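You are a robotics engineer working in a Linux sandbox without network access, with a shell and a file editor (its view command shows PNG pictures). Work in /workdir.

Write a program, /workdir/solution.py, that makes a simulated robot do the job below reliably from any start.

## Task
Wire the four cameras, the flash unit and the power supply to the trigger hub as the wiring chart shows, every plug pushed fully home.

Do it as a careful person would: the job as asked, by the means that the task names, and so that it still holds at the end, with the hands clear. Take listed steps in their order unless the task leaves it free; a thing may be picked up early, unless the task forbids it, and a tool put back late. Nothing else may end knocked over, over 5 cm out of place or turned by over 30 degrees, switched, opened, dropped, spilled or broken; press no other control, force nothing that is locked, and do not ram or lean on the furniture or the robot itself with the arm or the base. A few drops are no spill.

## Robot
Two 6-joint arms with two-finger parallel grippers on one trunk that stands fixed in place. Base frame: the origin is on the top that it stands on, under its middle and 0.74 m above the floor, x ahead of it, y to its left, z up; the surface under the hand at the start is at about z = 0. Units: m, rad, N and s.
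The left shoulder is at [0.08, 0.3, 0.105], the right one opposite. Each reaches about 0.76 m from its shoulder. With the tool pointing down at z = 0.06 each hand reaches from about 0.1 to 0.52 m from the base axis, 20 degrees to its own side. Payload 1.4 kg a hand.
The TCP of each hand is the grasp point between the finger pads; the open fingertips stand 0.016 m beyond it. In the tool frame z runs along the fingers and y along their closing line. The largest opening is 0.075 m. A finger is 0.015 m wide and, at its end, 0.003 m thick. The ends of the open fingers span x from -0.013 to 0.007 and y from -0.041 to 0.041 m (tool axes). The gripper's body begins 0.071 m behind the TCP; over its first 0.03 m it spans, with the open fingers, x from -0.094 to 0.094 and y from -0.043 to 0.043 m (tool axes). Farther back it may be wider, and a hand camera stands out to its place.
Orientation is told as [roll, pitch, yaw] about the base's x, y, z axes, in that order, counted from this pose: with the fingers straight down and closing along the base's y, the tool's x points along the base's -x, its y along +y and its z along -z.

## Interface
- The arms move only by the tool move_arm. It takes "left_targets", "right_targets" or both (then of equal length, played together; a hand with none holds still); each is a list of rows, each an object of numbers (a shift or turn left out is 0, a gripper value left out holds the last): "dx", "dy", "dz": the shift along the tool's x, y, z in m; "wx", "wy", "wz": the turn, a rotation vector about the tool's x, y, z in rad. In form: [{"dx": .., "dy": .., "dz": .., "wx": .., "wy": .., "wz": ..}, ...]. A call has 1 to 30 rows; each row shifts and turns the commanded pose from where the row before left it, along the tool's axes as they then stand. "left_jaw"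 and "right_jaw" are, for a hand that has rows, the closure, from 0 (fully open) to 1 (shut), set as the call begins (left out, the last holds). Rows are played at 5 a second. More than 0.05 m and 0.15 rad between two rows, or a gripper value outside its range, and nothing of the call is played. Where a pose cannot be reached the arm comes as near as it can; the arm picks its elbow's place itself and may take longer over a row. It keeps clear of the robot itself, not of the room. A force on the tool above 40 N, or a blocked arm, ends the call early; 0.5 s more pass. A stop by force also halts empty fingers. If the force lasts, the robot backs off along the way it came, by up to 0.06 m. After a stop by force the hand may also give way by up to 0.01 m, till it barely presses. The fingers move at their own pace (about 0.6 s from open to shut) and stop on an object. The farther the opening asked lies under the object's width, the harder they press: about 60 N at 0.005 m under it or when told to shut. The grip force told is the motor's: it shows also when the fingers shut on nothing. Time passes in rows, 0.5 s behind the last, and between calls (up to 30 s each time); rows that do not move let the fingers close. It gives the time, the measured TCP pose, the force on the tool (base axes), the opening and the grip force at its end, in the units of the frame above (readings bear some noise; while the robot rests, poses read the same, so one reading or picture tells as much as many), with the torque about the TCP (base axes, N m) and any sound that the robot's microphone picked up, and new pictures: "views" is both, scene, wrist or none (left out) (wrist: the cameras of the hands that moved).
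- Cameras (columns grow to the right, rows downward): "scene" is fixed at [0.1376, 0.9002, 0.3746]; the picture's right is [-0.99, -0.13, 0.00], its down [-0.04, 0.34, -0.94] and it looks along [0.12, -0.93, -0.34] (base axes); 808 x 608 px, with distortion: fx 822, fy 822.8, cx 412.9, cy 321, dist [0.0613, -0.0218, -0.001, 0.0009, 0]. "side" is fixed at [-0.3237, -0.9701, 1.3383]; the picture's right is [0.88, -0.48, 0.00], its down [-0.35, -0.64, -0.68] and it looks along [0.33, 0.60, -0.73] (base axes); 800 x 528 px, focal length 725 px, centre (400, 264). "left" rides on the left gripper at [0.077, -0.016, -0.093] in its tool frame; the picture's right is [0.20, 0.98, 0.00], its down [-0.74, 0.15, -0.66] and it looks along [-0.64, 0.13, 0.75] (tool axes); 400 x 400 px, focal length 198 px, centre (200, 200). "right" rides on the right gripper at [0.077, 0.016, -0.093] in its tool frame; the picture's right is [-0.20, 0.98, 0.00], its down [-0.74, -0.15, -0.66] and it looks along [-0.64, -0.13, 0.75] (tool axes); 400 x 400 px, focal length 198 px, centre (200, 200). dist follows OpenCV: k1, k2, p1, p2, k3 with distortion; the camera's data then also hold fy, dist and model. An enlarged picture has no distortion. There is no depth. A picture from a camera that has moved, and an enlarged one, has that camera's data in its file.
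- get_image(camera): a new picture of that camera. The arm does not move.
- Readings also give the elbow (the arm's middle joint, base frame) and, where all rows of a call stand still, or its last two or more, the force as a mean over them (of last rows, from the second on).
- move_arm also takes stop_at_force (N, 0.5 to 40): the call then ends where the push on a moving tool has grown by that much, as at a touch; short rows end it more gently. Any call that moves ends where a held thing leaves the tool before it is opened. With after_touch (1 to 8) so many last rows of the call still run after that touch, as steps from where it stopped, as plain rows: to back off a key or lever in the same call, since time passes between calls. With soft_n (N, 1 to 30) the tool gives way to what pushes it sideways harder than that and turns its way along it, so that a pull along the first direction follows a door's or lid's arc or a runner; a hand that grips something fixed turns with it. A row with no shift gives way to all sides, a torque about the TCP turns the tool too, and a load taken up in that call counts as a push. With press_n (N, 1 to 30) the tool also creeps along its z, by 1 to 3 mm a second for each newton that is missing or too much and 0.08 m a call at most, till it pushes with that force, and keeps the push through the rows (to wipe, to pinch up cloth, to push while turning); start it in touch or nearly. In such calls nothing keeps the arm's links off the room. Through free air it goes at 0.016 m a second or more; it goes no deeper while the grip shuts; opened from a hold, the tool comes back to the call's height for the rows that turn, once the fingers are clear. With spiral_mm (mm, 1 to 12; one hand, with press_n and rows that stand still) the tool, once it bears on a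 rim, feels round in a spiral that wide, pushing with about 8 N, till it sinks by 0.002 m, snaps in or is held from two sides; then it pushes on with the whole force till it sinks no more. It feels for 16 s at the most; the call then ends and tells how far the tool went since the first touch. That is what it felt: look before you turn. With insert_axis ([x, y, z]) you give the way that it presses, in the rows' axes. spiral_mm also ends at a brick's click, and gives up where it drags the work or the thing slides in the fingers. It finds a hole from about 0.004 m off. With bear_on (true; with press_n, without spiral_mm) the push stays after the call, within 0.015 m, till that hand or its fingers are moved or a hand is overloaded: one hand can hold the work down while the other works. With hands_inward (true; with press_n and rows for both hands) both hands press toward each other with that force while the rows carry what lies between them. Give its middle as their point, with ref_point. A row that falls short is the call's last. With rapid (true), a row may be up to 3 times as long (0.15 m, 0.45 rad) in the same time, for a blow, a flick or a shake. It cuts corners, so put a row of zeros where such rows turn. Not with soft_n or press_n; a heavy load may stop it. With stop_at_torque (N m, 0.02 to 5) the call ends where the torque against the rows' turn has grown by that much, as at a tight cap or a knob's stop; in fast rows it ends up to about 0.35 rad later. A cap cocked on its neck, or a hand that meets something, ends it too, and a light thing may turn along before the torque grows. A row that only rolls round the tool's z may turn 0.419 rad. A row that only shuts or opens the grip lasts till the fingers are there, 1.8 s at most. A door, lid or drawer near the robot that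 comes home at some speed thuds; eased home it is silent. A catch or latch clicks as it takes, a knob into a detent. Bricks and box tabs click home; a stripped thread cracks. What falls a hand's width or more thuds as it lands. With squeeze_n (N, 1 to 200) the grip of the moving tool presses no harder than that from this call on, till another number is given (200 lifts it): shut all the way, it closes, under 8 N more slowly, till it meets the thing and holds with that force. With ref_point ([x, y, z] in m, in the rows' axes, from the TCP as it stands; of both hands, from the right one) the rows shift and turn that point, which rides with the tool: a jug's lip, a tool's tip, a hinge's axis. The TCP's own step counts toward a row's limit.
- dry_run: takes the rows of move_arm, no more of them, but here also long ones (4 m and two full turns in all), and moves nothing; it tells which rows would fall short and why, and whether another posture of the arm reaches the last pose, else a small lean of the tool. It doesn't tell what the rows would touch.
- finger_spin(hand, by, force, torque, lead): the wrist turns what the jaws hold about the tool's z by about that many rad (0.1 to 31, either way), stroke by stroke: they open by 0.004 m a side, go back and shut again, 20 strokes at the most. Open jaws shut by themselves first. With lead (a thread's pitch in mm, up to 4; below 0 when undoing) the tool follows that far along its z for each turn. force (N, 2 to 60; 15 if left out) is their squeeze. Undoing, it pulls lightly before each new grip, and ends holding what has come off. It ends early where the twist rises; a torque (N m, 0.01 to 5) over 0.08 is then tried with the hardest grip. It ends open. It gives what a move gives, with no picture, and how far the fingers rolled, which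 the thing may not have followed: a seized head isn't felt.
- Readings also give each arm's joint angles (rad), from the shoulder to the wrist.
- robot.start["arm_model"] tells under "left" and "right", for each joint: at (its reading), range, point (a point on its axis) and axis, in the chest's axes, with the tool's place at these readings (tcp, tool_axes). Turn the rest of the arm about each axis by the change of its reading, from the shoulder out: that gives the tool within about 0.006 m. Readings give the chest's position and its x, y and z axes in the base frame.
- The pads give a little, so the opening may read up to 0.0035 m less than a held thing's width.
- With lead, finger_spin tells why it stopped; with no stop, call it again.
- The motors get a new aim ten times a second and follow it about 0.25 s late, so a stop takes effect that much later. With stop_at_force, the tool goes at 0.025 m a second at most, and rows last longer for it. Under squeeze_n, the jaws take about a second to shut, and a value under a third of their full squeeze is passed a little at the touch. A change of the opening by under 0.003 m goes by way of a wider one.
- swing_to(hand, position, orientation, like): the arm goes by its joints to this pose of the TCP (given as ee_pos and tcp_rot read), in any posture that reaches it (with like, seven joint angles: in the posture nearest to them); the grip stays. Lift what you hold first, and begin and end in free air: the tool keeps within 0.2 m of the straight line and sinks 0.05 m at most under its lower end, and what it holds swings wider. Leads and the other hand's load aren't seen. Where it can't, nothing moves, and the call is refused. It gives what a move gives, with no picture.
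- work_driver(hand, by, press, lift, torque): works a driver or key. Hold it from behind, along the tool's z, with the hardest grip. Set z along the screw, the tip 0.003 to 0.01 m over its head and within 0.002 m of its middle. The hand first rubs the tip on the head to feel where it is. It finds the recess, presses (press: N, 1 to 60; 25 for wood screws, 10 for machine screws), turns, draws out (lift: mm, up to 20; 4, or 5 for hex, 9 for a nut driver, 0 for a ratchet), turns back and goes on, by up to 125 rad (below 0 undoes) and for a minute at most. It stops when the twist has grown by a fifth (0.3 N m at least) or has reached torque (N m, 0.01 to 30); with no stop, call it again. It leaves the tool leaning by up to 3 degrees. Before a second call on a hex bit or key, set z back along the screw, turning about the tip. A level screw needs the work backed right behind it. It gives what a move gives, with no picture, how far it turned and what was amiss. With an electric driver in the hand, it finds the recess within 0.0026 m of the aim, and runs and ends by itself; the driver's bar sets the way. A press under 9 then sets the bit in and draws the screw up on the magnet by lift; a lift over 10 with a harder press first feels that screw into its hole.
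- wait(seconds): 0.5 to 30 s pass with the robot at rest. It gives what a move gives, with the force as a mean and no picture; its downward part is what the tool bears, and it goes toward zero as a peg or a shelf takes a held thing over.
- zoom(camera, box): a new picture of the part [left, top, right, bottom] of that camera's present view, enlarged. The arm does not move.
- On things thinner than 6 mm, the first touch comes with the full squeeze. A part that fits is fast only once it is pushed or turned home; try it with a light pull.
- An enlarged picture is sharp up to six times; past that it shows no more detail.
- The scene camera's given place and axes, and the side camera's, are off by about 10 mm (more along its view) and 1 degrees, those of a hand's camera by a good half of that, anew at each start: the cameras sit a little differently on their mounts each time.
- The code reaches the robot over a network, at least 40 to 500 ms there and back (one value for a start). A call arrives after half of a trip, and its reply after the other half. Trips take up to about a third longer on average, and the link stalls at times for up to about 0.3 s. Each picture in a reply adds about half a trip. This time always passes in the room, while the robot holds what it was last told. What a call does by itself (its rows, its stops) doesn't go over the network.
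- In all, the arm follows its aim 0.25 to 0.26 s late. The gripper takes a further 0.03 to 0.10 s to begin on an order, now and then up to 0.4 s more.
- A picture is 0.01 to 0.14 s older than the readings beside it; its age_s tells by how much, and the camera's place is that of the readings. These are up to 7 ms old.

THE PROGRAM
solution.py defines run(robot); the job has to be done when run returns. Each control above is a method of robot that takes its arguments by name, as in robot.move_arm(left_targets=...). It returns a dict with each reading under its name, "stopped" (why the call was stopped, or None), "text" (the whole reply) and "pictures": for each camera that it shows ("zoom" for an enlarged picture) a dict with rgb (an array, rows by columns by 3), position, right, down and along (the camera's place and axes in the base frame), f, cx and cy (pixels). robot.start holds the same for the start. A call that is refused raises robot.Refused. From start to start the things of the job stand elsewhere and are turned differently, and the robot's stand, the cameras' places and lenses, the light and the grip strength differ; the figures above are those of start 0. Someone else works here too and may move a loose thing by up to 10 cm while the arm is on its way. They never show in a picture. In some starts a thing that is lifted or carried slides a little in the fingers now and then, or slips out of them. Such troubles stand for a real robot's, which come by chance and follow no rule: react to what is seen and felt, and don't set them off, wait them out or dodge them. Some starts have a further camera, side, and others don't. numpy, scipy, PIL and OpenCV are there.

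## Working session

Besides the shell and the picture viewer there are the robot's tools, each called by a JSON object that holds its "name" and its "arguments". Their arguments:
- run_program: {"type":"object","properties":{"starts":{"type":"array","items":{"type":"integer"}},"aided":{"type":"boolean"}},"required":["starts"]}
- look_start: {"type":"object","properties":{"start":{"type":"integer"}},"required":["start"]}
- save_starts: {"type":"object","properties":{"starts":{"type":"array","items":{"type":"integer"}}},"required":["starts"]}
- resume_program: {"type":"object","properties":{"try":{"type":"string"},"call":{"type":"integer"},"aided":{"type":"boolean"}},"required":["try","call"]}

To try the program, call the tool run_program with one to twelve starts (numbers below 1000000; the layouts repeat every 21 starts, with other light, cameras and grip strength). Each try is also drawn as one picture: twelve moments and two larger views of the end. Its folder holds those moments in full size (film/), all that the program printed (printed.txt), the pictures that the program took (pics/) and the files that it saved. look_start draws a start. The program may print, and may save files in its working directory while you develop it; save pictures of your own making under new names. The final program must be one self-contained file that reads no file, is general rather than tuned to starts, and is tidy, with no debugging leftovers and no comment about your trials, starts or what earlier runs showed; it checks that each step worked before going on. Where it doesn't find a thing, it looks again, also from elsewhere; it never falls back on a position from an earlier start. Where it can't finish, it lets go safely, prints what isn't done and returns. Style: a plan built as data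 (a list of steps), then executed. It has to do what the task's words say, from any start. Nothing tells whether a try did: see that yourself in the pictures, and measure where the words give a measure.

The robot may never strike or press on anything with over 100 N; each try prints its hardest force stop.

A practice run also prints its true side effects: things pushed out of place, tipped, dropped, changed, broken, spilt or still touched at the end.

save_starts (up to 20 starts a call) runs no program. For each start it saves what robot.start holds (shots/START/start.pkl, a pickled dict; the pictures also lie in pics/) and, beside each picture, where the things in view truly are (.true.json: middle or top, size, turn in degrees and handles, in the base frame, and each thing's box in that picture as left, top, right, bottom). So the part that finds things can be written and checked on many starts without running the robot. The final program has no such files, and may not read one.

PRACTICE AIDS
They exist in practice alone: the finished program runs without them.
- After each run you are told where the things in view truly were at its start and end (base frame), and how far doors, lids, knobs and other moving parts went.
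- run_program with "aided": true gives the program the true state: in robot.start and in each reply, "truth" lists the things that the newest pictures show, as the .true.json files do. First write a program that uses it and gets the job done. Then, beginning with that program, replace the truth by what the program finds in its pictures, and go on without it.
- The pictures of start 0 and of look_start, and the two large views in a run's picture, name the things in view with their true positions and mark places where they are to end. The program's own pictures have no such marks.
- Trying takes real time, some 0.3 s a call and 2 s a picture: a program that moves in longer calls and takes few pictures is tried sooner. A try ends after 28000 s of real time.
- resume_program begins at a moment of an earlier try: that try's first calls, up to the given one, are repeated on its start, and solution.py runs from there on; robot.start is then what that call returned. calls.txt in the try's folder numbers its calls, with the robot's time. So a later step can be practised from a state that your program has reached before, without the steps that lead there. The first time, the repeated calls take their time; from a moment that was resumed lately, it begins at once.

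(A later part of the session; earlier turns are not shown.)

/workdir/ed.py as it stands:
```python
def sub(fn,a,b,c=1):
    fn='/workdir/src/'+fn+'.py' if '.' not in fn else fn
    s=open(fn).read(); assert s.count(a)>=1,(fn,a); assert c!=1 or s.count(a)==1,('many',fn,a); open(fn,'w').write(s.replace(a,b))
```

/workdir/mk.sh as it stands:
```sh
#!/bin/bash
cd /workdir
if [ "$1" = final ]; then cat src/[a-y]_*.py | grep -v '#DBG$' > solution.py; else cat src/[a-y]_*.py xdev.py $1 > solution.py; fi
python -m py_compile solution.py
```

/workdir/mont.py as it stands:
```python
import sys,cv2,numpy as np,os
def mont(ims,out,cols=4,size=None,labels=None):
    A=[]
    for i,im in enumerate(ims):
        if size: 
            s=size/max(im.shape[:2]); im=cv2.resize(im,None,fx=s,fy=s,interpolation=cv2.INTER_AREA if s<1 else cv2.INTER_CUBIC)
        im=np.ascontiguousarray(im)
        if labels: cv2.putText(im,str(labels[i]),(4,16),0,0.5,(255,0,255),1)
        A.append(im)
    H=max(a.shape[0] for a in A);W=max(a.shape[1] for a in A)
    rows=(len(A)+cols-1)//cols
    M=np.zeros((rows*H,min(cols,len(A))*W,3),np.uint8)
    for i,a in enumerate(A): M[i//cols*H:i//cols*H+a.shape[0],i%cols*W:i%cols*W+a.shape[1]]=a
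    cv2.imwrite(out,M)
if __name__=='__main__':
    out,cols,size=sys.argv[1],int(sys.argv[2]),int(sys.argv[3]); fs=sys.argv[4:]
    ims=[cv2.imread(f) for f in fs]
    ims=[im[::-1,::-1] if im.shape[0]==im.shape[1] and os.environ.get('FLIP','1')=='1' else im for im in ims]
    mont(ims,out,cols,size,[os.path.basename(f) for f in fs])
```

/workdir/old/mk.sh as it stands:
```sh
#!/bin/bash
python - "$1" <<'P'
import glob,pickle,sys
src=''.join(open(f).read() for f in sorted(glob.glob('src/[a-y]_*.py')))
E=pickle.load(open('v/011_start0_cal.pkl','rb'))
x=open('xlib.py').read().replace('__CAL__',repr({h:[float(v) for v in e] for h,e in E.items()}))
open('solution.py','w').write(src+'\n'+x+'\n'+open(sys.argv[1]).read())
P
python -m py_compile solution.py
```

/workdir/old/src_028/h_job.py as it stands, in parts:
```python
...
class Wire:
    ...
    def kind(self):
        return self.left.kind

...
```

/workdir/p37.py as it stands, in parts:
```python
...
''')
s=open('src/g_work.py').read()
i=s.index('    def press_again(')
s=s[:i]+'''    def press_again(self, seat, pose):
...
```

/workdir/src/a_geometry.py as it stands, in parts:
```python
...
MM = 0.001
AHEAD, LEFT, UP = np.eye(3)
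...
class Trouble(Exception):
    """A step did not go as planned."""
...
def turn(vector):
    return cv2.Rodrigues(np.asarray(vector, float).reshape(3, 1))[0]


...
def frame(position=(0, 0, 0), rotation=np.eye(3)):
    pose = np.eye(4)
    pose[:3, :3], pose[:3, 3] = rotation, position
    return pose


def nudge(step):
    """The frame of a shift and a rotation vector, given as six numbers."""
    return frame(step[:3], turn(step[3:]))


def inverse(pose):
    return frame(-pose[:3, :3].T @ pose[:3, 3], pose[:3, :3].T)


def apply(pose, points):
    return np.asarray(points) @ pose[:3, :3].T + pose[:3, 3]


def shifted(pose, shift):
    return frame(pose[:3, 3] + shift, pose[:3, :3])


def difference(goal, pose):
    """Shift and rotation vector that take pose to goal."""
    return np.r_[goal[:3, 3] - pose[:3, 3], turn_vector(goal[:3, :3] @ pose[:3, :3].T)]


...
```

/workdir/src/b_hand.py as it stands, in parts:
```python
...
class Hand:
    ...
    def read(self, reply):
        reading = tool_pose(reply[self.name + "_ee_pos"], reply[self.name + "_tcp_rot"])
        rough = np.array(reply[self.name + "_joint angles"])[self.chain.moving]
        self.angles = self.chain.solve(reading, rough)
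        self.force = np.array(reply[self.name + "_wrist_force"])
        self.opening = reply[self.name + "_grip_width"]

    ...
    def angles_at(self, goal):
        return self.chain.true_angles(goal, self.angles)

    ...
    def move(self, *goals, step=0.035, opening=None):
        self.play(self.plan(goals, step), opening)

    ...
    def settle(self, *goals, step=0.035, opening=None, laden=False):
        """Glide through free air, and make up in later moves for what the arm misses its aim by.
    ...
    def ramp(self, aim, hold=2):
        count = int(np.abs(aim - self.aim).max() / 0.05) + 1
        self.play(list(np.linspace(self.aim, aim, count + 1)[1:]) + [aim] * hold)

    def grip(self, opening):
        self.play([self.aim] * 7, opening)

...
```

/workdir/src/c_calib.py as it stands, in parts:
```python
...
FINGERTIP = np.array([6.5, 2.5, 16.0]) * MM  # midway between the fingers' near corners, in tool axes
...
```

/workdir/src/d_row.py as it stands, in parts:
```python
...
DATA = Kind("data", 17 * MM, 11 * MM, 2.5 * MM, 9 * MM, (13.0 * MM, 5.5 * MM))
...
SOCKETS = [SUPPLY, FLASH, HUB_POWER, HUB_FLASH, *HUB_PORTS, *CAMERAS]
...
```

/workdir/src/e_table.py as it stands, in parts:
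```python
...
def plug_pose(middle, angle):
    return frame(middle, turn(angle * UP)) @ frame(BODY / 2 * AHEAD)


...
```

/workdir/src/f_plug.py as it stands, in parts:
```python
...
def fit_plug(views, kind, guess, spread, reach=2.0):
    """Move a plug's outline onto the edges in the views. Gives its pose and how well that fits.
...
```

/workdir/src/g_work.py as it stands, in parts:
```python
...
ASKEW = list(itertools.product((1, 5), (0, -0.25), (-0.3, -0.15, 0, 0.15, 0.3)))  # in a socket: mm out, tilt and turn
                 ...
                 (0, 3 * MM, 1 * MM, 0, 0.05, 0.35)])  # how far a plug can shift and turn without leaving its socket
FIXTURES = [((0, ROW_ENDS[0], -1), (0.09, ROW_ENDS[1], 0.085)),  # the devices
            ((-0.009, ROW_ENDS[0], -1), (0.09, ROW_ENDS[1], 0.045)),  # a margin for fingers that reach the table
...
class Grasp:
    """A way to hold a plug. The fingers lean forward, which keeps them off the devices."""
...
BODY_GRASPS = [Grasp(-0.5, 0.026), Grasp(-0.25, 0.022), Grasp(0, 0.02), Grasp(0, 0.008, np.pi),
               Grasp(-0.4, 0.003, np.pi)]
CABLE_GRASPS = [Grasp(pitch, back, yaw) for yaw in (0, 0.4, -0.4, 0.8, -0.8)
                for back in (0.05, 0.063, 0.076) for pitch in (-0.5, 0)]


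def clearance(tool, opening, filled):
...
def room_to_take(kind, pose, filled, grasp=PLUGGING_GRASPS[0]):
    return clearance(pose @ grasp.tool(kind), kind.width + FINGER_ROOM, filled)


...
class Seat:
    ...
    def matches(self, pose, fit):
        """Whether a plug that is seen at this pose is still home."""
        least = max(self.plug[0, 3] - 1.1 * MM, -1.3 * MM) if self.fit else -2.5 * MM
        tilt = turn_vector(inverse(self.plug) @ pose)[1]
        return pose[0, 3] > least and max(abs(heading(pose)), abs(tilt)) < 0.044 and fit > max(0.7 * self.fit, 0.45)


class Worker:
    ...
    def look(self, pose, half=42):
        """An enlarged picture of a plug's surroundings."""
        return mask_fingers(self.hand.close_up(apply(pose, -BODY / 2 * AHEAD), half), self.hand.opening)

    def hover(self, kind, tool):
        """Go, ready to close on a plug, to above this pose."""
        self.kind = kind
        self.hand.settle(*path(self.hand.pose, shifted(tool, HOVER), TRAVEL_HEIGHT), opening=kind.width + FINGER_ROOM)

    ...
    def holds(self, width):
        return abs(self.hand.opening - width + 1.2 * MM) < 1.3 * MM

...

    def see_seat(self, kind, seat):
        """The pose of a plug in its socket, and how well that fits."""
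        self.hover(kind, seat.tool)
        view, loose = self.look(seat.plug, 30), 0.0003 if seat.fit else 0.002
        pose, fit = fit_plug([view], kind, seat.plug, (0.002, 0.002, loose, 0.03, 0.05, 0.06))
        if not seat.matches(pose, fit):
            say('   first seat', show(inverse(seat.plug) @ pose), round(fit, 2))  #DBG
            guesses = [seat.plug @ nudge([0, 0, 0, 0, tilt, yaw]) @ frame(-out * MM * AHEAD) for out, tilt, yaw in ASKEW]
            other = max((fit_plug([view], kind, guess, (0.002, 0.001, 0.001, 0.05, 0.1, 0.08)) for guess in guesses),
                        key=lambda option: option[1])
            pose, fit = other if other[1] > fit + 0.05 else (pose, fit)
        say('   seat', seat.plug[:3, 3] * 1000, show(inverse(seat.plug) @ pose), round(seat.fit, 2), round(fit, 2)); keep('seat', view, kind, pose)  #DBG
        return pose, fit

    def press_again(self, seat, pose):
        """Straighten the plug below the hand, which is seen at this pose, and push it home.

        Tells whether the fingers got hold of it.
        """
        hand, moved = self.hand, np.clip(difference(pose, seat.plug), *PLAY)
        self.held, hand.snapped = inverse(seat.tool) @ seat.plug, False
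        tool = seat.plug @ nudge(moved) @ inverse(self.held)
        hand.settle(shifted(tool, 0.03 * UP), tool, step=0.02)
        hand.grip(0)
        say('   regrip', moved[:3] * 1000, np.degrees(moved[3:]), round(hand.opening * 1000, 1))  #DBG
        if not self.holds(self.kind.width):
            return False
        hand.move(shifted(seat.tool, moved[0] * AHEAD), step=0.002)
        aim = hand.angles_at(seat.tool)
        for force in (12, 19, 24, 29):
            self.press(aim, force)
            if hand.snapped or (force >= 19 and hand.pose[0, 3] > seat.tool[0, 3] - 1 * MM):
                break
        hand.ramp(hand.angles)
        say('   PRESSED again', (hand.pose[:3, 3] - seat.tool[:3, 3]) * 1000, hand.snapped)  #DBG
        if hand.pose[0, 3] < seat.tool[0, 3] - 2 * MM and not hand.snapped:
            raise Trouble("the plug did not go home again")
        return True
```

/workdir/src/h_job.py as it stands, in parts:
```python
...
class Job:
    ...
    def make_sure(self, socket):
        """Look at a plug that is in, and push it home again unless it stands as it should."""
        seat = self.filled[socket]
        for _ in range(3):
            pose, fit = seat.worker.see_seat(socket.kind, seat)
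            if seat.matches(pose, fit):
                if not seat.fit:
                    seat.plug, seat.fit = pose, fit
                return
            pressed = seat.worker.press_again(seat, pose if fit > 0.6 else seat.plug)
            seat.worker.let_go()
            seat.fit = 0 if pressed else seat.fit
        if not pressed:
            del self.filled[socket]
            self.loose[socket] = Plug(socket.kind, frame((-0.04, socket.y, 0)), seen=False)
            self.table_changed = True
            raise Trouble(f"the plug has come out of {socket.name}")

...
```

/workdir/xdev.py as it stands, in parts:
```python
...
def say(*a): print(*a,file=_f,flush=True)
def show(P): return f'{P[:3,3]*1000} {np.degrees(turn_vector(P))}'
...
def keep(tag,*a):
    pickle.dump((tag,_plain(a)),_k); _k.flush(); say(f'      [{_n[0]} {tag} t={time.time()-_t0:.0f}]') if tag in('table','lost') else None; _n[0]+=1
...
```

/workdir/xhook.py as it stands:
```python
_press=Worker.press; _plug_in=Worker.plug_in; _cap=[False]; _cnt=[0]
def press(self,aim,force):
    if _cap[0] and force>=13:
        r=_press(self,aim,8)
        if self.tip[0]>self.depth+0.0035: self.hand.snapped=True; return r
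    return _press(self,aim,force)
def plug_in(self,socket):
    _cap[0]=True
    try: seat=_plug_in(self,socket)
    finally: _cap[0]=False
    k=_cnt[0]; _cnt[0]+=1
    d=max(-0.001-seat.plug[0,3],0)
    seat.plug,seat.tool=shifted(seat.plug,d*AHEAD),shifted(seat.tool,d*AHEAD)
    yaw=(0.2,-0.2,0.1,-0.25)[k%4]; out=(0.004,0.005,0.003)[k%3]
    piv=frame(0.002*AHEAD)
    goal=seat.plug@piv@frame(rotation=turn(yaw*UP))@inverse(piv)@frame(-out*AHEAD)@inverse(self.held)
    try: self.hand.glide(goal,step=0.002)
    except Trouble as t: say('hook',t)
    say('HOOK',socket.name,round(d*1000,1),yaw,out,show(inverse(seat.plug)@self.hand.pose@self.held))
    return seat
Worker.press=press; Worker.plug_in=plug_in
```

View /workdir/v/a.png

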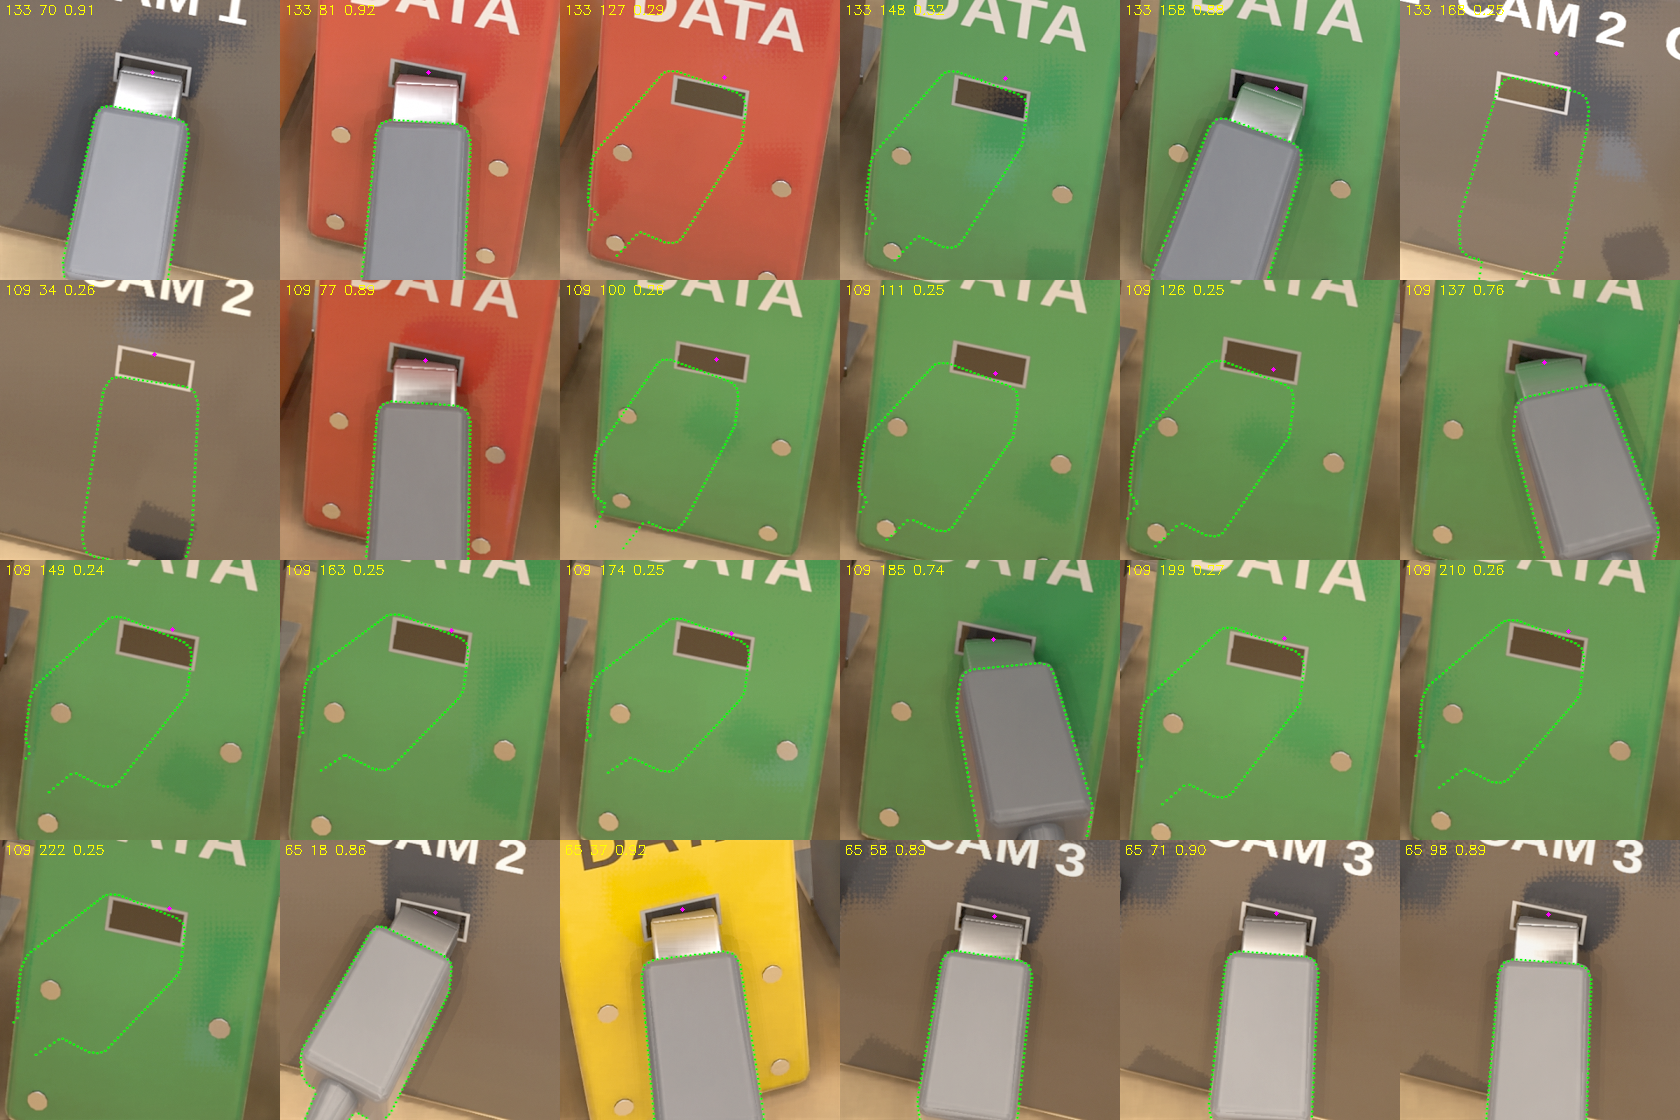

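```bash
cd /workdir && for s in 133 71 65; do echo == $s; grep -E "^leads|^PLACE|TROUBLE|RELAY|match|HOME" runs/037_start$s/dbg.txt | uniq | cut -c1-200 | grep -m1 -B22 -A6 -E "no hand|alone"; done
```

```text
== 133
TROUBLE the plug has come out of camera 1 from the left
leads [(165, -84, 112, -30, 1.12), (20, -126, 50, -40, 1.05), (300, -49, 372, -10, 1.14), (100, -58, 306, -10, 1.14), (228, -45, 217, -15, 1.01)]
PLACE data [-45.  217.5   5.5] -15 -> camera 1 from the left left -0.5 157
  HOME camera 1 from the left after 1
leads [(165, -66, 100, -30, 0.94), (20, -124, 50, -40, 1.06), (300, -46, 372, -10, 1.15), (100, -61, 307, -10, 1.13)]
PLACE data [-66.3 100.    5.5] -30 -> camera 2 from the left left -0.5 37
  HOME camera 2 from the left after 1
TROUBLE the plug has come out of camera 2 from the left
leads [(20, -121, 49, -45, 1.04), (300, -45, 372, -10, 1.15), (100, -60, 307, -10, 1.14), (165, -23, 149, -10, 0.93)]
PLACE data [-22.5 148.7   5.5] -10 -> camera 2 from the left left -0.5 79
  HOME camera 2 from the left after 1
TROUBLE the plug has come out of camera 2 from the left
leads [(20, -119, 45, -55, 1.04), (300, -48, 372, -10, 1.15), (100, -59, 306, -10, 1.14), (165, -23, 262, 55, 0.89)]
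PLACE data [-118.8   45.     5.5] -55 -> CAM 2 left -0.5 31
  HOME CAM 2 after 1
TROUBLE the plug has come out of CAM 2
leads [(300, -49, 374, -10, 1.14), (100, -60, 306, -10, 1.15), (165, -31, 259, 65, 1.06), (20, -24, 1, -30, 0.87)]
RELAY data [-23.8   1.2   5.5] -30 -> [-95.   26.2   5.5] -34 right -0.5 0.076 0 CAM 2
leads [(300, -48, 372, -10, 1.15), (100, -61, 306, -10, 1.15), (165, -30, 257, 65, 0.94), (20, -96, 19, -40, 1.08)]
PLACE data [-96.3  18.7   5.5] -40 -> CAM 2 right -0.5 49
  HOME CAM 2 after 1
leads [(300, -49, 372, -10, 1.15), (100, -61, 307, -10, 1.13), (165, -30, 257, 65, 1.04)]
TROUBLE no hand can take the plug as it lies
leads [(300, -50, 374, -10, 1.15), (100, -63, 307, -10, 1.14), (165, -31, 257, 65, 1.05)]
TROUBLE no hand can take the plug as it lies
leads [(300, -50, 372, -10, 1.14), (100, -59, 306, -10, 1.14), (165, -31, 259, 65, 1.04)]
TROUBLE no hand can take the plug as it lies
leads [(300, -49, 372, -10, 1.15), (100, -59, 306, -10, 1.14), (165, -30, 259, 60, 1.0)]
TROUBLE no hand can take the plug as it lies
== 71
leads [(228, -59, 206, 5, 1.07), (60, -80, 111, -5, 1.02), (300, -100, 357, 0, 1.15), (100, -103, 289, -5, 1.14)]
PLACE data [-80.  111.2   5.5] -5 -> CAM 1 left -0.5 49
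  HOME CAM 1 after 1
TROUBLE the plug has come out of CAM 1
   match data [-54.  60.   0.] False 12
leads [(228, -56, 204, 25, 1.09), (300, -101, 359, 0, 1.14), (100, -103, 289, -5, 1.14), (60, -54, 60, 0, 0.0)]
PLACE data [-54.  60.   0.] 0 -> CAM 1 left -0.5 39
TROUBLE the plug is no longer where it was seen
   match data [-56.3 203.7   5.5] False 8
leads [(228, -56, 204, 25, 1.09), (300, -98, 357, 0, 1.12), (100, -103, 289, -5, 1.14), (60, -56, 204, 25, 1.11)]
RELAY data [-56.3 203.7   5.5] 25 -> [-220.   141.2    5.5] 29 left -0.5 0.05 0 CAM 1
TROUBLE the plug is no longer where it was seen
   match data [-56.3 203.7   5.5] False 8
leads [(228, -56, 204, 25, 1.09), (300, -99, 357, 0, 1.13), (100, -101, 289, -5, 1.07), (60, -55, 204, 25, 0.85)]
RELAY data [-55.  203.7   5.5] 25 -> [-220.   141.2    5.5] 29 left -0.5 0.05 0 CAM 1
TROUBLE the plug is no longer where it was seen
   match data [-56.3 203.7   5.5] False 8
   match data [-57.5 202.5   5.5] True 4.3
leads [(228, -56, 204, 25, 1.09), (300, -98, 356, 0, 1.15), (100, -101, 289, -5, 1.14), (60, -58, 202, -165, 0.58)]
RELAY data [-56.3 203.7   5.5] 25 -> [-57.5 303.7   5.5] 46 left -0.5 0.05 0 camera 1 from the left
   match data [-57.5 202.5   5.5] False 8
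leads [(228, -58, 296, 50, 1.06), (300, -101, 356, -5, 1.13), (100, -103, 289, -5, 1.13), (60, -58, 202, -165, 0.58)]
TROUBLE no hand can take the plug as it lies
   match data [-57.5 202.5   5.5] False 8
leads [(228, -59, 296, 50, 1.06), (300, -100, 356, -5, 1.14), (100, -103, 290, -5, 1.12), (60, -58, 202, -165, 0.58)]
TROUBLE no hand can take the plug as it lies
   match data [-57.5 202.5   5.5] False 8
leads [(228, -60, 296, 50, 1.08), (300, -100, 356, -5, 1.14), (100, -104, 290, -5, 1.13), (60, -58, 202, -165, 0.58)]
TROUBLE no hand can take the plug as it lies
== 65
leads [(228, -99, 231, 50, 1.04), (300, -55, 356, -20, 1.11), (100, -81, 292, -25, 1.09)]
PLACE data [-98.8 231.2   5.5] 50 -> camera 1 from the left left -0.5 72
  HOME camera 1 from the left after 1
TROUBLE the plug has come out of camera 1 from the left
   match data [-32.5 -75.    5.5] True 6.8
leads [(300, -54, 355, -25, 1.11), (100, -81, 292, -25, 1.09), (228, -33, -75, 30, 0.86)]
RELAY data [-32.5 -75.    5.5] 30 -> [-170.    12.5    5.5] 34 right -0.5 0.076 0 camera 1 from the left
leads [(300, -53, 355, -20, 1.12), (100, -80, 291, -25, 1.11), (228, -190, -18, 55, 0.74)]
RELAY data [-190.   -17.5    5.5] 55 -> [-182.5   45.     5.5] 46 right -0.5 0.026 0.0 camera 1 from the left
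leads [(300, -53, 355, -20, 1.12), (100, -80, 291, -25, 1.13), (228, -158, 16, 55, 0.8)]
RELAY data [-157.5   16.2    5.5] 55 -> [-182.5   41.2    5.5] 46 right -0.5 0.05 0 camera 1 from the left
leads [(300, -53, 354, -25, 1.13), (100, -75, 291, -20, 1.0), (228, -170, 14, 60, 0.81)]
RELAY data [-170.    13.7    5.5] 60 -> [-182.5   51.2    5.5] 46 right -0.5 0.026 0.0 camera 1 from the left
leads [(300, -53, 354, -25, 1.13), (100, -78, 292, -20, 1.08), (228, -163, 20, 60, 0.77)]
RELAY data [-162.5   20.     5.5] 60 -> [-57.5 120.    5.5] 3 right -0.5 0.026 0.0 camera 1 from the left
leads [(300, -53, 354, -25, 1.13), (100, -78, 291, -25, 1.01), (228, -53, 66, 20, 0.81)]
RELAY data [-52.5  66.2   5.5] 20 -> [-57.5 116.2   5.5] 2 left -0.5 0.05 0 camera 1 from the left
TROUBLE clearing the left arm stopped: out of reach
leads [(300, -55, 355, -20, 1.11), (100, -81, 292, -25, 1.04), (228, -50, 50, -20, 0.68)]
RELAY data [-50.   50.    5.5] -20 -> [-57.5 125.    5.5] 4 left -0.5 0.05 0 camera 1 from the left
leads [(300, -54, 355, -25, 1.12), (100, -79, 291, -25, 1.12), (228, -40, 56, -30, 0.91)]
RELAY data [-40.   56.2   5.5] -30 -> [-70.  118.7   5.5] 9 left -0.5 0.063 0 camera 1 from the left
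TROUBLE the fingers did not get hold of the plug alone
leads [(300, -55, 356, -20, 1.11), (100, -79, 292, -20, 1.11), (228, -44, 42, -35, 0.99)]
RELAY data [-43.8  42.5   5.5] -35 -> [-70.  142.5   5.5] 16 left -0.5 0.076 0 camera 1 from the left
TROUBLE the fingers did not get hold of the plug alone
leads [(300, -51, 355, -20, 1.12), (100, -79, 291, -25, 1.12), (228, -43, 35, -40, 0.99)]
RELAY data [-42.5  35.    5.5] -40 -> [-70.  135.    5.5] 14 left -0.5 0.076 0.4 camera 1 from the left
TROUBLE the fingers did not get hold of the plug alone
```

```bash
cd /workdir && cat > u74.py <<'EOF'
from dev import *
S={round(s.y*1000):s for s in SOCKETS}
for x,y,h,filled in ((-31,257,65,(228,60,20,-20,-60,-100,-165,-228,-300)),(-31,257,65,(60,20,-20,-60,-100,-165,-228,-300)),(-24,178,18,(228,60,20,-20,-60,-100,-165,-228,-300))):
    pose=plug_pose((x/1000,y/1000,0.0055),np.radians(h)); F=[S[k] for k in filled]
    print(x,y,h,[ (g.pitch,g.back,round(g.yaw,1),round(room_to_take(DATA,pose,F,g)*1000,1)) for g in BODY_GRASPS+CABLE_GRASPS if room_to_take(DATA,pose,F,g)>-0.001])
EOF
python u74.py
```

```text
-31 257 65 [(-0.5, 0.076, 0, np.float64(0.8)), (-0.5, 0.076, 0.4, np.float64(-0.2))]
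-31 257 65 [(-0.5, 0.05, 0, np.float64(4.9)), (-0.5, 0.063, 0, np.float64(8.0)), (-0.5, 0.076, 0, np.float64(10.2)), (0, 0.05, 0.4, np.float64(3.2)), (-0.5, 0.063, 0.4, np.float64(1.5)), (0, 0.063, 0.4, np.float64(3.2)), (-0.5, 0.076, 0.4, np.float64(6.3)), (0, 0.076, 0.4, np.float64(8.1)), (-0.5, 0.05, -0.4, np.float64(6.3)), (-0.5, 0.063, -0.4, np.float64(9.3)), (-0.5, 0.076, -0.4, np.float64(13.2)), (0, 0.05, 0.8, np.float64(3.2)), (0, 0.063, 0.8, np.float64(3.2)), (0, 0.076, 0.8, np.float64(3.2)), (-0.5, 0.05, -0.8, np.float64(11.3)), (-0.5, 0.063, -0.8, np.float64(13.2)), (-0.5, 0.076, -0.8, np.float64(18.3))]
-24 178 18 [(-0.5, 0.026, 0.0, np.float64(1.6)), (-0.5, 0.05, 0, np.float64(16.2)), (-0.5, 0.063, 0, np.float64(22.8)), (-0.5, 0.076, 0, np.float64(26.8)), (-0.5, 0.05, 0.4, np.float64(13.2)), (-0.5, 0.063, 0.4, np.float64(20.9)), (-0.5, 0.076, 0.4, np.float64(29.3)), (-0.5, 0.05, -0.4, np.float64(17.7)), (-0.5, 0.063, -0.4, np.float64(23.2)), (-0.5, 0.076, -0.4, np.float64(27.2)), (-0.5, 0.05, 0.8, np.float64(0.6)), (-0.5, 0.063, 0.8, np.float64(9.5)), (-0.5, 0.076, 0.8, np.float64(16.2)), (0, 0.076, 0.8, np.float64(3.2)), (-0.5, 0.05, -0.8, np.float64(10.5)), (-0.5, 0.063, -0.8, np.float64(17.5)), (-0.5, 0.076, -0.8, np.float64(23.0))]
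```

```bash
cd /workdir && cat > p38.py <<'EOF'
from ed import sub
s=open('src/g_work.py').read()
i=s.index('ASKEW = '); j=s.index('FIXTURES = ')
s=s[:i]+'''ASKEW = [(out, tilt, yaw) for out, tilt in ((1, 0), (5, 0), (5, -0.2), (7, -0.35), (8, -0.5), (8, -0.65))
         for yaw in (-0.3, -0.15, 0, 0.15, 0.3)]  # how a plug may hang in its socket: mm out, its tilt and its turn
'''+s[j:]
i=s.index('    def see_seat(')
s=s[:i]+'''    def see_seat(self, kind, seat):
        """The pose of a plug in its socket, and how well that fits."""
        self.hover(kind, seat.tool)
        view, loose = self.look(seat.plug, 36), 0.0003 if seat.fit else 0.002
        pose, fit = fit_plug([view], kind, seat.plug, (0.002, 0.002, loose, 0.03, 0.05, 0.06))
        if fit < 0.8 or not seat.matches(pose, fit):
            say('   first seat', show(inverse(seat.plug) @ pose), round(fit, 2))  #DBG
            guesses = [seat.plug @ nudge([0, 0, 0, 0, tilt, yaw]) @ frame(-out * MM * AHEAD) for out, tilt, yaw in ASKEW]
            other = max((fit_plug([view], kind, guess, (0.002, 0.001, 0.001, 0.05, 0.1, 0.08)) for guess in guesses),
                        key=lambda option: option[1])
            pose, fit = other if other[1] > fit + 0.08 else (pose, fit)
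        say('   seat', seat.plug[:3, 3] * 1000, show(inverse(seat.plug) @ pose), round(seat.fit, 2), round(fit, 2)); keep('seat', view, kind, pose)  #DBG
        return pose, fit

    def press_again(self, seat, pose):
        """Straighten the plug below the hand, which is seen at this pose, and push it home.

        One that only dangles by its tip is laid on the table instead. Tells whether the plug is in.
        """
        hand, moved, pinch = self.hand, difference(pose, seat.plug), frame(-0.02 * AHEAD)
        self.held, hand.snapped = inverse(seat.tool) @ seat.plug, False
        turned = turn(np.clip(moved[3:], (0, -0.15, -0.4), (0, 0.05, 0.4))) @ seat.plug[:3, :3]
        tool = frame((pose @ pinch)[:3, 3], turned) @ inverse(self.held @ pinch)
        hand.settle(shifted(tool, 0.03 * UP), tool, step=0.02)
        hand.grip(0)
        say('   regrip', moved[:3] * 1000, np.degrees(moved[3:]), round(hand.opening * 1000, 1))  #DBG
        if not self.holds(self.kind.width):
            return False
        if moved[4] < -0.25:
            down = (0.012 - apply(tool, FINGERTIP)[2]) * UP
            hand.move(shifted(tool, -0.03 * AHEAD), shifted(tool, down - 0.045 * AHEAD), step=0.012)
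            say('   TAKEN down')  #DBG
            return False
        hand.move(shifted(seat.tool, min(moved[0], 0) * AHEAD), step=0.002)
        aim = hand.angles_at(seat.tool)
        with contextlib.suppress(Trouble):  # a hard push may be ended as a blocked arm
            for force in (12, 19, 24, 29):
                self.press(aim, force)
                if hand.snapped or (force >= 19 and hand.pose[0, 3] > seat.tool[0, 3] - 1 * MM):
                    break
        hand.ramp(hand.angles)
        say('   PRESSED again', (hand.pose[:3, 3] - seat.tool[:3, 3]) * 1000, hand.snapped)  #DBG
        if hand.pose[0, 3] < seat.tool[0, 3] - 2 * MM and not hand.snapped:
            raise Trouble("the plug did not go home again")
        return True


'''
open('src/g_work.py','w').write(s)
sub('h_job','pose if fit > 0.6 else seat.plug','pose if fit > 0.5 else seat.plug')
sub('g_work','''                for back in (0.05, 0.063, 0.076) for pitch in (-0.5, 0)]
''','''                for back in (0.05, 0.063, 0.076) for pitch in (-0.5, 0)]
CABLE_GRASPS += [Grasp(-0.5, 0.09, yaw) for yaw in (0, 0.4, -0.4)]
''')
sub('xhook.py','''def plug_in(self,socket):
    _cap[0]=True''','''_once=set()
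def plug_in(self,socket):
    if socket in _once: return _plug_in(self,socket)
    _once.add(socket)
    _cap[0]=True''')
EOF
python p38.py && ./mk.sh xhook.py
```

```text
(no output)
```

{"name": "run_program", "arguments": {"starts": [133,109,65,71]}}

```text
start 133: the program ran to its end; ended at 2376 s after 1213 calls; force stops 0; side effects: none; picture: runs/038_start133/film.png
truly, at the start (base frame, m): power lead middle [0.278, 0.301, 0.003]; power plug middle [0.387, 0.316, 0.006], turned -100.0 degrees; power plug middle [0.375, 0.249, 0.006], turned -100.0 degrees; sync lead middle [0.288, -0.321, 0.003]; sync plug middle [0.392, -0.267, 0.006], turned -90.0 degrees; sync plug middle [0.392, -0.335, 0.006], turned -90.0 degrees; data lead middle [0.272, 0.077, 0.003]; data plug middle [0.348, 0.156, 0.006], turned -62.0 degrees; data plug middle [0.38, 0.097, 0.006], turned -61.0 degrees; data lead middle [0.215, -0.025, 0.003]; data plug middle [0.312, 0.026, 0.006], turned -76.0 degrees; data plug middle [0.323, -0.039, 0.006], turned -80.0 degrees; data lead middle [0.326, -0.065, 0.003]; data plug middle [0.41, 0.011, 0.006], turned -107.0 degrees; data plug middle [0.39, -0.055, 0.006], turned -107.0 degrees; data lead middle [0.207, -0.262, 0.003]
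truly, at the end (base frame, m): power lead middle [0.328, 0.14, 0.03]; power plug middle [0.421, 0.24, 0.049], turned -90.0 degrees; power plug middle [0.421, 0.04, 0.049], turned -90.0 degrees; sync lead middle [0.331, -0.268, 0.027]; sync plug middle [0.423, -0.16, 0.05], turned -90.0 degrees; sync plug middle [0.423, -0.36, 0.05], turned -91.0 degrees; data lead middle [0.326, 0.084, 0.026]; data plug middle [0.421, 0.168, 0.05], turned -89.0 degrees; data plug middle [0.421, 0.0, 0.05], turned -90.0 degrees; data lead middle [0.323, 0.032, 0.026]; data plug middle [0.421, 0.105, 0.05], turned -89.0 degrees; data plug middle [0.421, -0.04, 0.05], turned -90.0 degrees; data lead middle [0.342, -0.202, 0.033]; data plug middle [0.421, -0.08, 0.05], turned -90.0 degrees; data plug middle [0.421, -0.288, 0.05], turned -91.0 degrees; data lead middle [0.321, -0.169, 0.024]
plug in one end of the lead of the red camera: the plug has come out of CAM 1
plug in one end of the lead of the red camera: the plug has come out of camera 1 from the left
plug in one end of the lead of the green camera: the plug has come out of camera 2 from the left
plug in one end of the lead of the power supply: the plug has come out of POWER
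plug in the other end of the lead of the power supply: the plug has come out of the supply's OUT
plug in the other end of the lead of the power supply: the plug lies otherwise than it seemed
plug in the other end of the lead of the power supply: something is in the fingers' way
plug in the other end of the lead of the power supply: the fingers did not get hold of the plug alone
plug in the other end of the lead of the power supply: the fingers did not get hold of the plug alone
All six leads are plugged in.

start 109: the program ran to its end; ended at 2637 s after 1359 calls; force stops 0; side effects: none; picture: runs/038_start109/film.png
truly, at the start (base frame, m): power lead middle [0.228, 0.423, 0.003]; power plug middle [0.334, 0.394, 0.006], turned -124.0 degrees; power plug middle [0.296, 0.337, 0.006], turned -122.0 degrees; sync lead middle [0.261, -0.239, 0.003]; sync plug middle [0.36, -0.187, 0.006], turned -80.0 degrees; sync plug middle [0.371, -0.254, 0.006], turned -80.0 degrees; data lead middle [0.287, 0.327, 0.003]; data plug middle [0.395, 0.342, 0.006], turned -101.0 degrees; data plug middle [0.383, 0.275, 0.006], turned -100.0 degrees; data lead middle [0.23, 0.153, 0.004]; data plug middle [0.31, 0.23, 0.006], turned -64.0 degrees; data plug middle [0.338, 0.167, 0.006], turned -63.0 degrees; data lead middle [0.266, 0.09, 0.004]; data plug middle [0.373, 0.118, 0.006], turned -94.0 degrees; data plug middle [0.368, 0.051, 0.006], turned -94.0 degrees; data lead middle [0.207, -0.057, 0.003]
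truly, at the end (base frame, m): power lead middle [0.328, 0.339, 0.029]; power plug middle [0.421, 0.44, 0.049], turned -90.0 degrees; power plug middle [0.421, 0.24, 0.049], turned -91.0 degrees; sync lead middle [0.328, -0.059, 0.03]; sync plug middle [0.423, 0.04, 0.05], turned -90.0 degrees; sync plug middle [0.423, -0.16, 0.05], turned -91.0 degrees; data lead middle [0.326, 0.285, 0.024]; data plug middle [0.421, 0.368, 0.05], turned -90.0 degrees; data plug middle [0.421, 0.2, 0.05], turned -90.0 degrees; data lead middle [0.336, 0.2, 0.029]; data plug middle [0.421, 0.305, 0.05], turned -90.0 degrees; data plug middle [0.421, 0.16, 0.05], turned -90.0 degrees; data lead middle [0.33, 0.057, 0.029]; data plug middle [0.421, 0.08, 0.05], turned -90.0 degrees; data plug middle [0.421, -0.025, 0.05], turned -90.0 degrees; data lead middle [0.33, 0.017, 0.031]
plug in one end of the lead of the yellow camera: the plug has come out of CAM 4
plug in the other end of the lead of the yellow camera: the plug has come out of camera 3 from the left
plug in the other end of the lead of the red camera: the plug has come out of camera 1 from the left
plug in the other end of the lead of the green camera: the fingers do not hold the plug by its sides
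plug in the other end of the lead of the power supply: the plug has come out of the supply's OUT
make sure that every plug is still home: the plug did not go home again
All six leads are plugged in.

start 65: the program ran to its end; ended at 2145 s after 1038 calls; force stops 0; side effects: none; picture: runs/038_start65/film.png
truly, at the start (base frame, m): power lead middle [0.273, 0.405, 0.003]; power plug middle [0.382, 0.396, 0.006], turned -113.0 degrees; power plug middle [0.355, 0.334, 0.006], turned -113.0 degrees; sync lead middle [0.305, -0.397, 0.003]; sync plug middle [0.366, -0.304, 0.006], turned -51.0 degrees; sync plug middle [0.409, -0.357, 0.006], turned -51.0 degrees; data lead middle [0.231, 0.227, 0.003]; data plug middle [0.328, 0.278, 0.006], turned -80.0 degrees; data plug middle [0.34, 0.211, 0.006], turned -80.0 degrees; data lead middle [0.266, 0.056, 0.003]; data plug middle [0.347, 0.131, 0.006], turned -65.0 degrees; data plug middle [0.375, 0.069, 0.006], turned -65.0 degrees; data lead middle [0.241, -0.06, 0.003]; data plug middle [0.331, 0.001, 0.006], turned -74.0 degrees; data plug middle [0.35, -0.064, 0.006], turned -74.0 degrees; data lead middle [0.213, -0.195, 0.003]
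truly, at the end (base frame, m): power lead middle [0.328, 0.239, 0.028]; power plug middle [0.421, 0.34, 0.049], turned -90.0 degrees; power plug middle [0.421, 0.14, 0.049], turned -90.0 degrees; sync lead middle [0.328, -0.159, 0.031]; sync plug middle [0.423, -0.06, 0.05], turned -90.0 degrees; sync plug middle [0.423, -0.26, 0.05], turned -91.0 degrees; data lead middle [0.325, 0.184, 0.028]; data plug middle [0.421, 0.268, 0.05], turned -90.0 degrees; data plug middle [0.421, 0.1, 0.05], turned -90.0 degrees; data lead middle [0.324, 0.132, 0.025]; data plug middle [0.421, 0.205, 0.05], turned -90.0 degrees; data plug middle [0.421, 0.06, 0.05], turned -90.0 degrees; data lead middle [0.33, -0.084, 0.03]; data plug middle [0.421, 0.02, 0.05], turned -90.0 degrees; data plug middle [0.421, -0.188, 0.05], turned -90.0 degrees; data lead middle [0.321, -0.073, 0.026]
plug in one end of the lead of the green camera: the plug has come out of camera 2 from the left
plug in one end of the lead of the green camera: the plug has come out of CAM 2
plug in the other end of the lead of the red camera: the plug has come out of camera 1 from the left
plug in one end of the lead of the power supply: the plug has come out of POWER
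All six leads are plugged in.

start 71: the program ran to its end; ended at 2531 s after 1388 calls; force stops 0; side effects: none; picture: runs/038_start71/film.png
truly, at the start (base frame, m): power lead middle [0.229, 0.37, 0.003]; power plug middle [0.334, 0.4, 0.006], turned -93.0 degrees; power plug middle [0.331, 0.332, 0.006], turned -93.0 degrees; sync lead middle [0.285, -0.254, 0.003]; sync plug middle [0.395, -0.233, 0.006], turned -98.0 degrees; sync plug middle [0.387, -0.301, 0.006], turned -97.0 degrees; data lead middle [0.274, 0.206, 0.003]; data plug middle [0.375, 0.248, 0.006], turned -85.0 degrees; data plug middle [0.381, 0.18, 0.006], turned -85.0 degrees; data lead middle [0.289, 0.096, 0.003]; data plug middle [0.393, 0.133, 0.006], turned -89.0 degrees; data plug middle [0.394, 0.065, 0.006], turned -89.0 degrees; data lead middle [0.232, -0.021, 0.003]; data plug middle [0.339, -0.001, 0.006], turned -98.0 degrees; data plug middle [0.33, -0.069, 0.006], turned -98.0 degrees; data lead middle [0.206, -0.213, 0.004]
truly, at the end (base frame, m): power lead middle [0.329, 0.239, 0.029]; power plug middle [0.421, 0.34, 0.049], turned -90.0 degrees; power plug middle [0.421, 0.14, 0.05], turned -90.0 degrees; sync lead middle [0.329, -0.159, 0.03]; sync plug middle [0.423, -0.06, 0.05], turned -90.0 degrees; sync plug middle [0.423, -0.26, 0.05], turned -90.0 degrees; data lead middle [0.326, 0.178, 0.024]; data plug middle [0.421, 0.268, 0.049], turned -90.0 degrees; data plug middle [0.421, 0.1, 0.05], turned -90.0 degrees; data lead middle [0.323, 0.133, 0.026]; data plug middle [0.421, 0.205, 0.05], turned -90.0 degrees; data plug middle [0.421, 0.06, 0.05], turned -90.0 degrees; data lead middle [0.332, -0.085, 0.028]; data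 plug middle [0.421, 0.02, 0.05], turned -90.0 degrees; data plug middle [0.421, -0.188, 0.05], turned -90.0 degrees; data lead middle [0.323, -0.084, 0.023]
plug in one end of the lead of the green camera: the plug has come out of camera 2 from the left
plug in one end of the lead of the green camera: the plug has come out of CAM 2
plug in one end of the lead of the blue camera: the plug has come out of CAM 3
plug in one end of the lead of the red camera: the plug has come out of CAM 1
plug in the other end of the lead of the red camera: the plug has come out of camera 1 from the left
plug in one end of the lead of the power supply: the plug has come out of POWER
plug in the other end of the lead of the power supply: the plug has come out of the supply's OUT
All six leads are plugged in.
```

```bash
cd /workdir && cp -r src old/src_038; for s in 133 109 65 71; do echo == $s; grep -c "TAKEN down" runs/038_start$s/dbg.txt; grep -E "regrip" runs/038_start$s/dbg.txt | awk '{print $NF}' | tr '\n' ' '; echo; grep -E "RELAY|DRAWN" runs/038_start$s/dbg.txt | cut -c1-130; done; grep -B12 -A8 "did not go home" runs/038_start109/dbg.txt | cut -c1-140
```

```text
== 133
3
15.7 15.8 11.0 10.4 15.8 15.8 15.6 0.0 0.0 15.8 0.0 0.2 0.2 0.0 0.1 15.9 10.6 0.2 0.1 0.0 0.0 0.1 
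RELAY data [-123.8   85.     5.5] 15 -> [-107.5  110.     5.5] 21 left -0.5 0.026 0.0 camera 2 from the left
RELAY data [-121.3  106.2    5.5] 25 -> [-132.5  131.2    5.5] 33 left -0.5 0.026 0.0 camera 2 from the left
RELAY power [-21.3 283.7   6. ] 30 -> [-57.5 308.7   6. ] 44 left -0.5 0.076 0 the supply's OUT
RELAY power [-22.1 285.4   5.4] 33 -> [-57.5 310.4   6. ] 45 left 0 0.05 0.8 the supply's OUT
RELAY power [-21.3 278.7   6. ] 30 -> [-57.5 316.2   6. ] 46 left 0 0.063 0.8 the supply's OUT
RELAY power [-28.8 275.    6. ] 35 -> [-57.5 312.5   6. ] 45 left 0 0.076 0.8 the supply's OUT
== 109
4
16.1 0.0 0.0 15.8 16.2 0.2 0.1 15.9 15.8 0.0 0.1 10.8 10.6 0.1 0.0 15.7 16.4 15.7 11.0 10.9 16.0 15.6 16.0 15.9 15.8 15.7 15.6 15.6 16.0 16.0 16.0 
RELAY data [-130.  -150.     5.5] 5 -> [-132.5 -125.     5.5] 12 left -0.5 0.026 0.0 CAM 3
RELAY data [-37.5 200.    5.5] -10 -> [-57.5 225.    5.5] -4 left -0.5 0.026 0.0 camera 1 from the left
RELAY data [-48.8 133.7   5.5] -10 -> [-57.5 108.7   5.5] -17 left -0.5 0.026 0.0 CAM 1
RELAY data [-120.    90.     5.5] 40 -> [-120.   127.5    5.5] 46 left -0.5 0.026 0.0 camera 2 from the left
RELAY power [-140.  195.    6.] -30 -> [-195.  195.    6.] -38 left -0.5 0.026 0.0 POWER
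RELAY power [-125.   168.7    6. ] -40 -> [-95.  181.2   6. ] -32 left -0.5 0.026 0.0 POWER
   DRAWN True
   DRAWN False
== 65
4
16.0 0.0 0.0 15.9 0.0 0.0 15.9 15.8 15.9 15.7 11.4 11.1 16.0 15.9 0.0 0.2 10.8 0.1 0.0 10.7 15.6 15.7 10.8 
RELAY data [-50.  225.    5.5] 40 -> [-82.5 225.    5.5] 46 left -0.5 0.05 0 camera 1 from the left
== 71
6
15.8 0.0 0.1 15.6 0.0 0.0 16.0 15.8 15.9 0.0 0.0 15.8 10.9 11.0 15.7 0.0 0.3 15.9 0.1 0.0 10.4 0.2 0.0 0.3 0.1 0.0 15.9 15.8 15.6 
RELAY data [-52.5 138.7   5.5] 5 -> [-82.5 113.7   5.5] -1 left -0.5 0.026 0.0 CAM 1
RELAY data [-41.3 -17.5   5.5] 45 -> [-120.   -17.5    5.5] 46 left -0.5 0.076 -0.4 CAM 3
RELAY data [-55.  203.7   5.5] 30 -> [-57.5 228.7   5.5] 33 left -0.5 0.05 0 camera 1 from the left
RELAY power [-21.3 270.    6. ] 30 -> [-57.5 320.    6. ] 46 left -0.5 0.09 -0.4 the supply's OUT
RELAY power [-31.3 275.    6. ] 30 -> [-57.5 312.5   6. ] 45 left -0.5 0.076 0.4 the supply's OUT
RELAY power [-65.  316.2   6. ] 60 -> [-57.5 291.2   6. ] 39 left -0.5 0.05 0 the supply's OUT
   seat [ -1.3 101.4  49.9] [ 0.3 -0.6  0. ] [-0.  -0.1 -0.4] 0.95 0.95
   first seat [ 0.3 -0.8  0. ] [-0.1  0.5  0.2] 0.77
   seat [ -0.6 165.1  50.5] [ 0.3 -0.8  0. ] [-0.1  0.5  0.2] 0.77 0.77
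   seat [ -0.2 227.6  50. ] [0.4 0.3 0. ] [-0.2  0.4  0.1] 0.88 0.88
   seat [  0.5 299.9  49. ] [ 0.  -0.1  0. ] [-0.2 -0.1  0.1] 0.86 0.87
   seat [ -0.  -99.3  50.3] [-0.1 -0.5 -0. ] [-0.4  0.5  0.4] 0.98 0.99
   first seat [-0.7  1.  -0. ] [ 0.1  0.4 -0.1] 0.91
   seat [  -0.7 -164.2   51.2] [-0.7  1.  -0. ] [ 0.1  0.4 -0.1] 0.9 0.91
   regrip [-0.7  1.  -0. ] [ 0.1  0.4 -0.1] 15.7
     F 12 [   7.5 -164.9   49.4] [-2.   1.3 -0.6] False
     F 19 [   7.5 -164.8   49.3] [-6.  -1.4 -1.9] False
   PRESSED again [-2.2  0.1 -2. ] False
TROUBLE the plug did not go home again
      lag 4.3 False [ 3.5 -6.6  1.8]
   seat [  -1.9 -226.7   50.5] [0.8 0.7 0.1] [-0.2  0.1 -0. ] 0.8 0.81
   first seat [-0.6 -1.3 -0. ] [ 0.  -0.  -0.1] 0.9
   seat [ -1.3 -58.7  50.9] [-0.6 -1.3 -0. ] [ 0.  -0.  -0.1] 0.9 0.9
   regrip [-0.7 -1.3 -0. ] [ 0.  -0.  -0.1] 15.6
     F 12 [  8.3 -57.2  52.1] [-0.5 -3.8 -0.5] False
     F 19 [  8.3 -57.5  52. ] [-0.7 -1.9 -0.4] False
   PRESSED again [-0.5  0.7  0.5] False
```

```bash
cd /workdir && ./mk.sh && grep -c HOOK solution.py
```

```text
0
```

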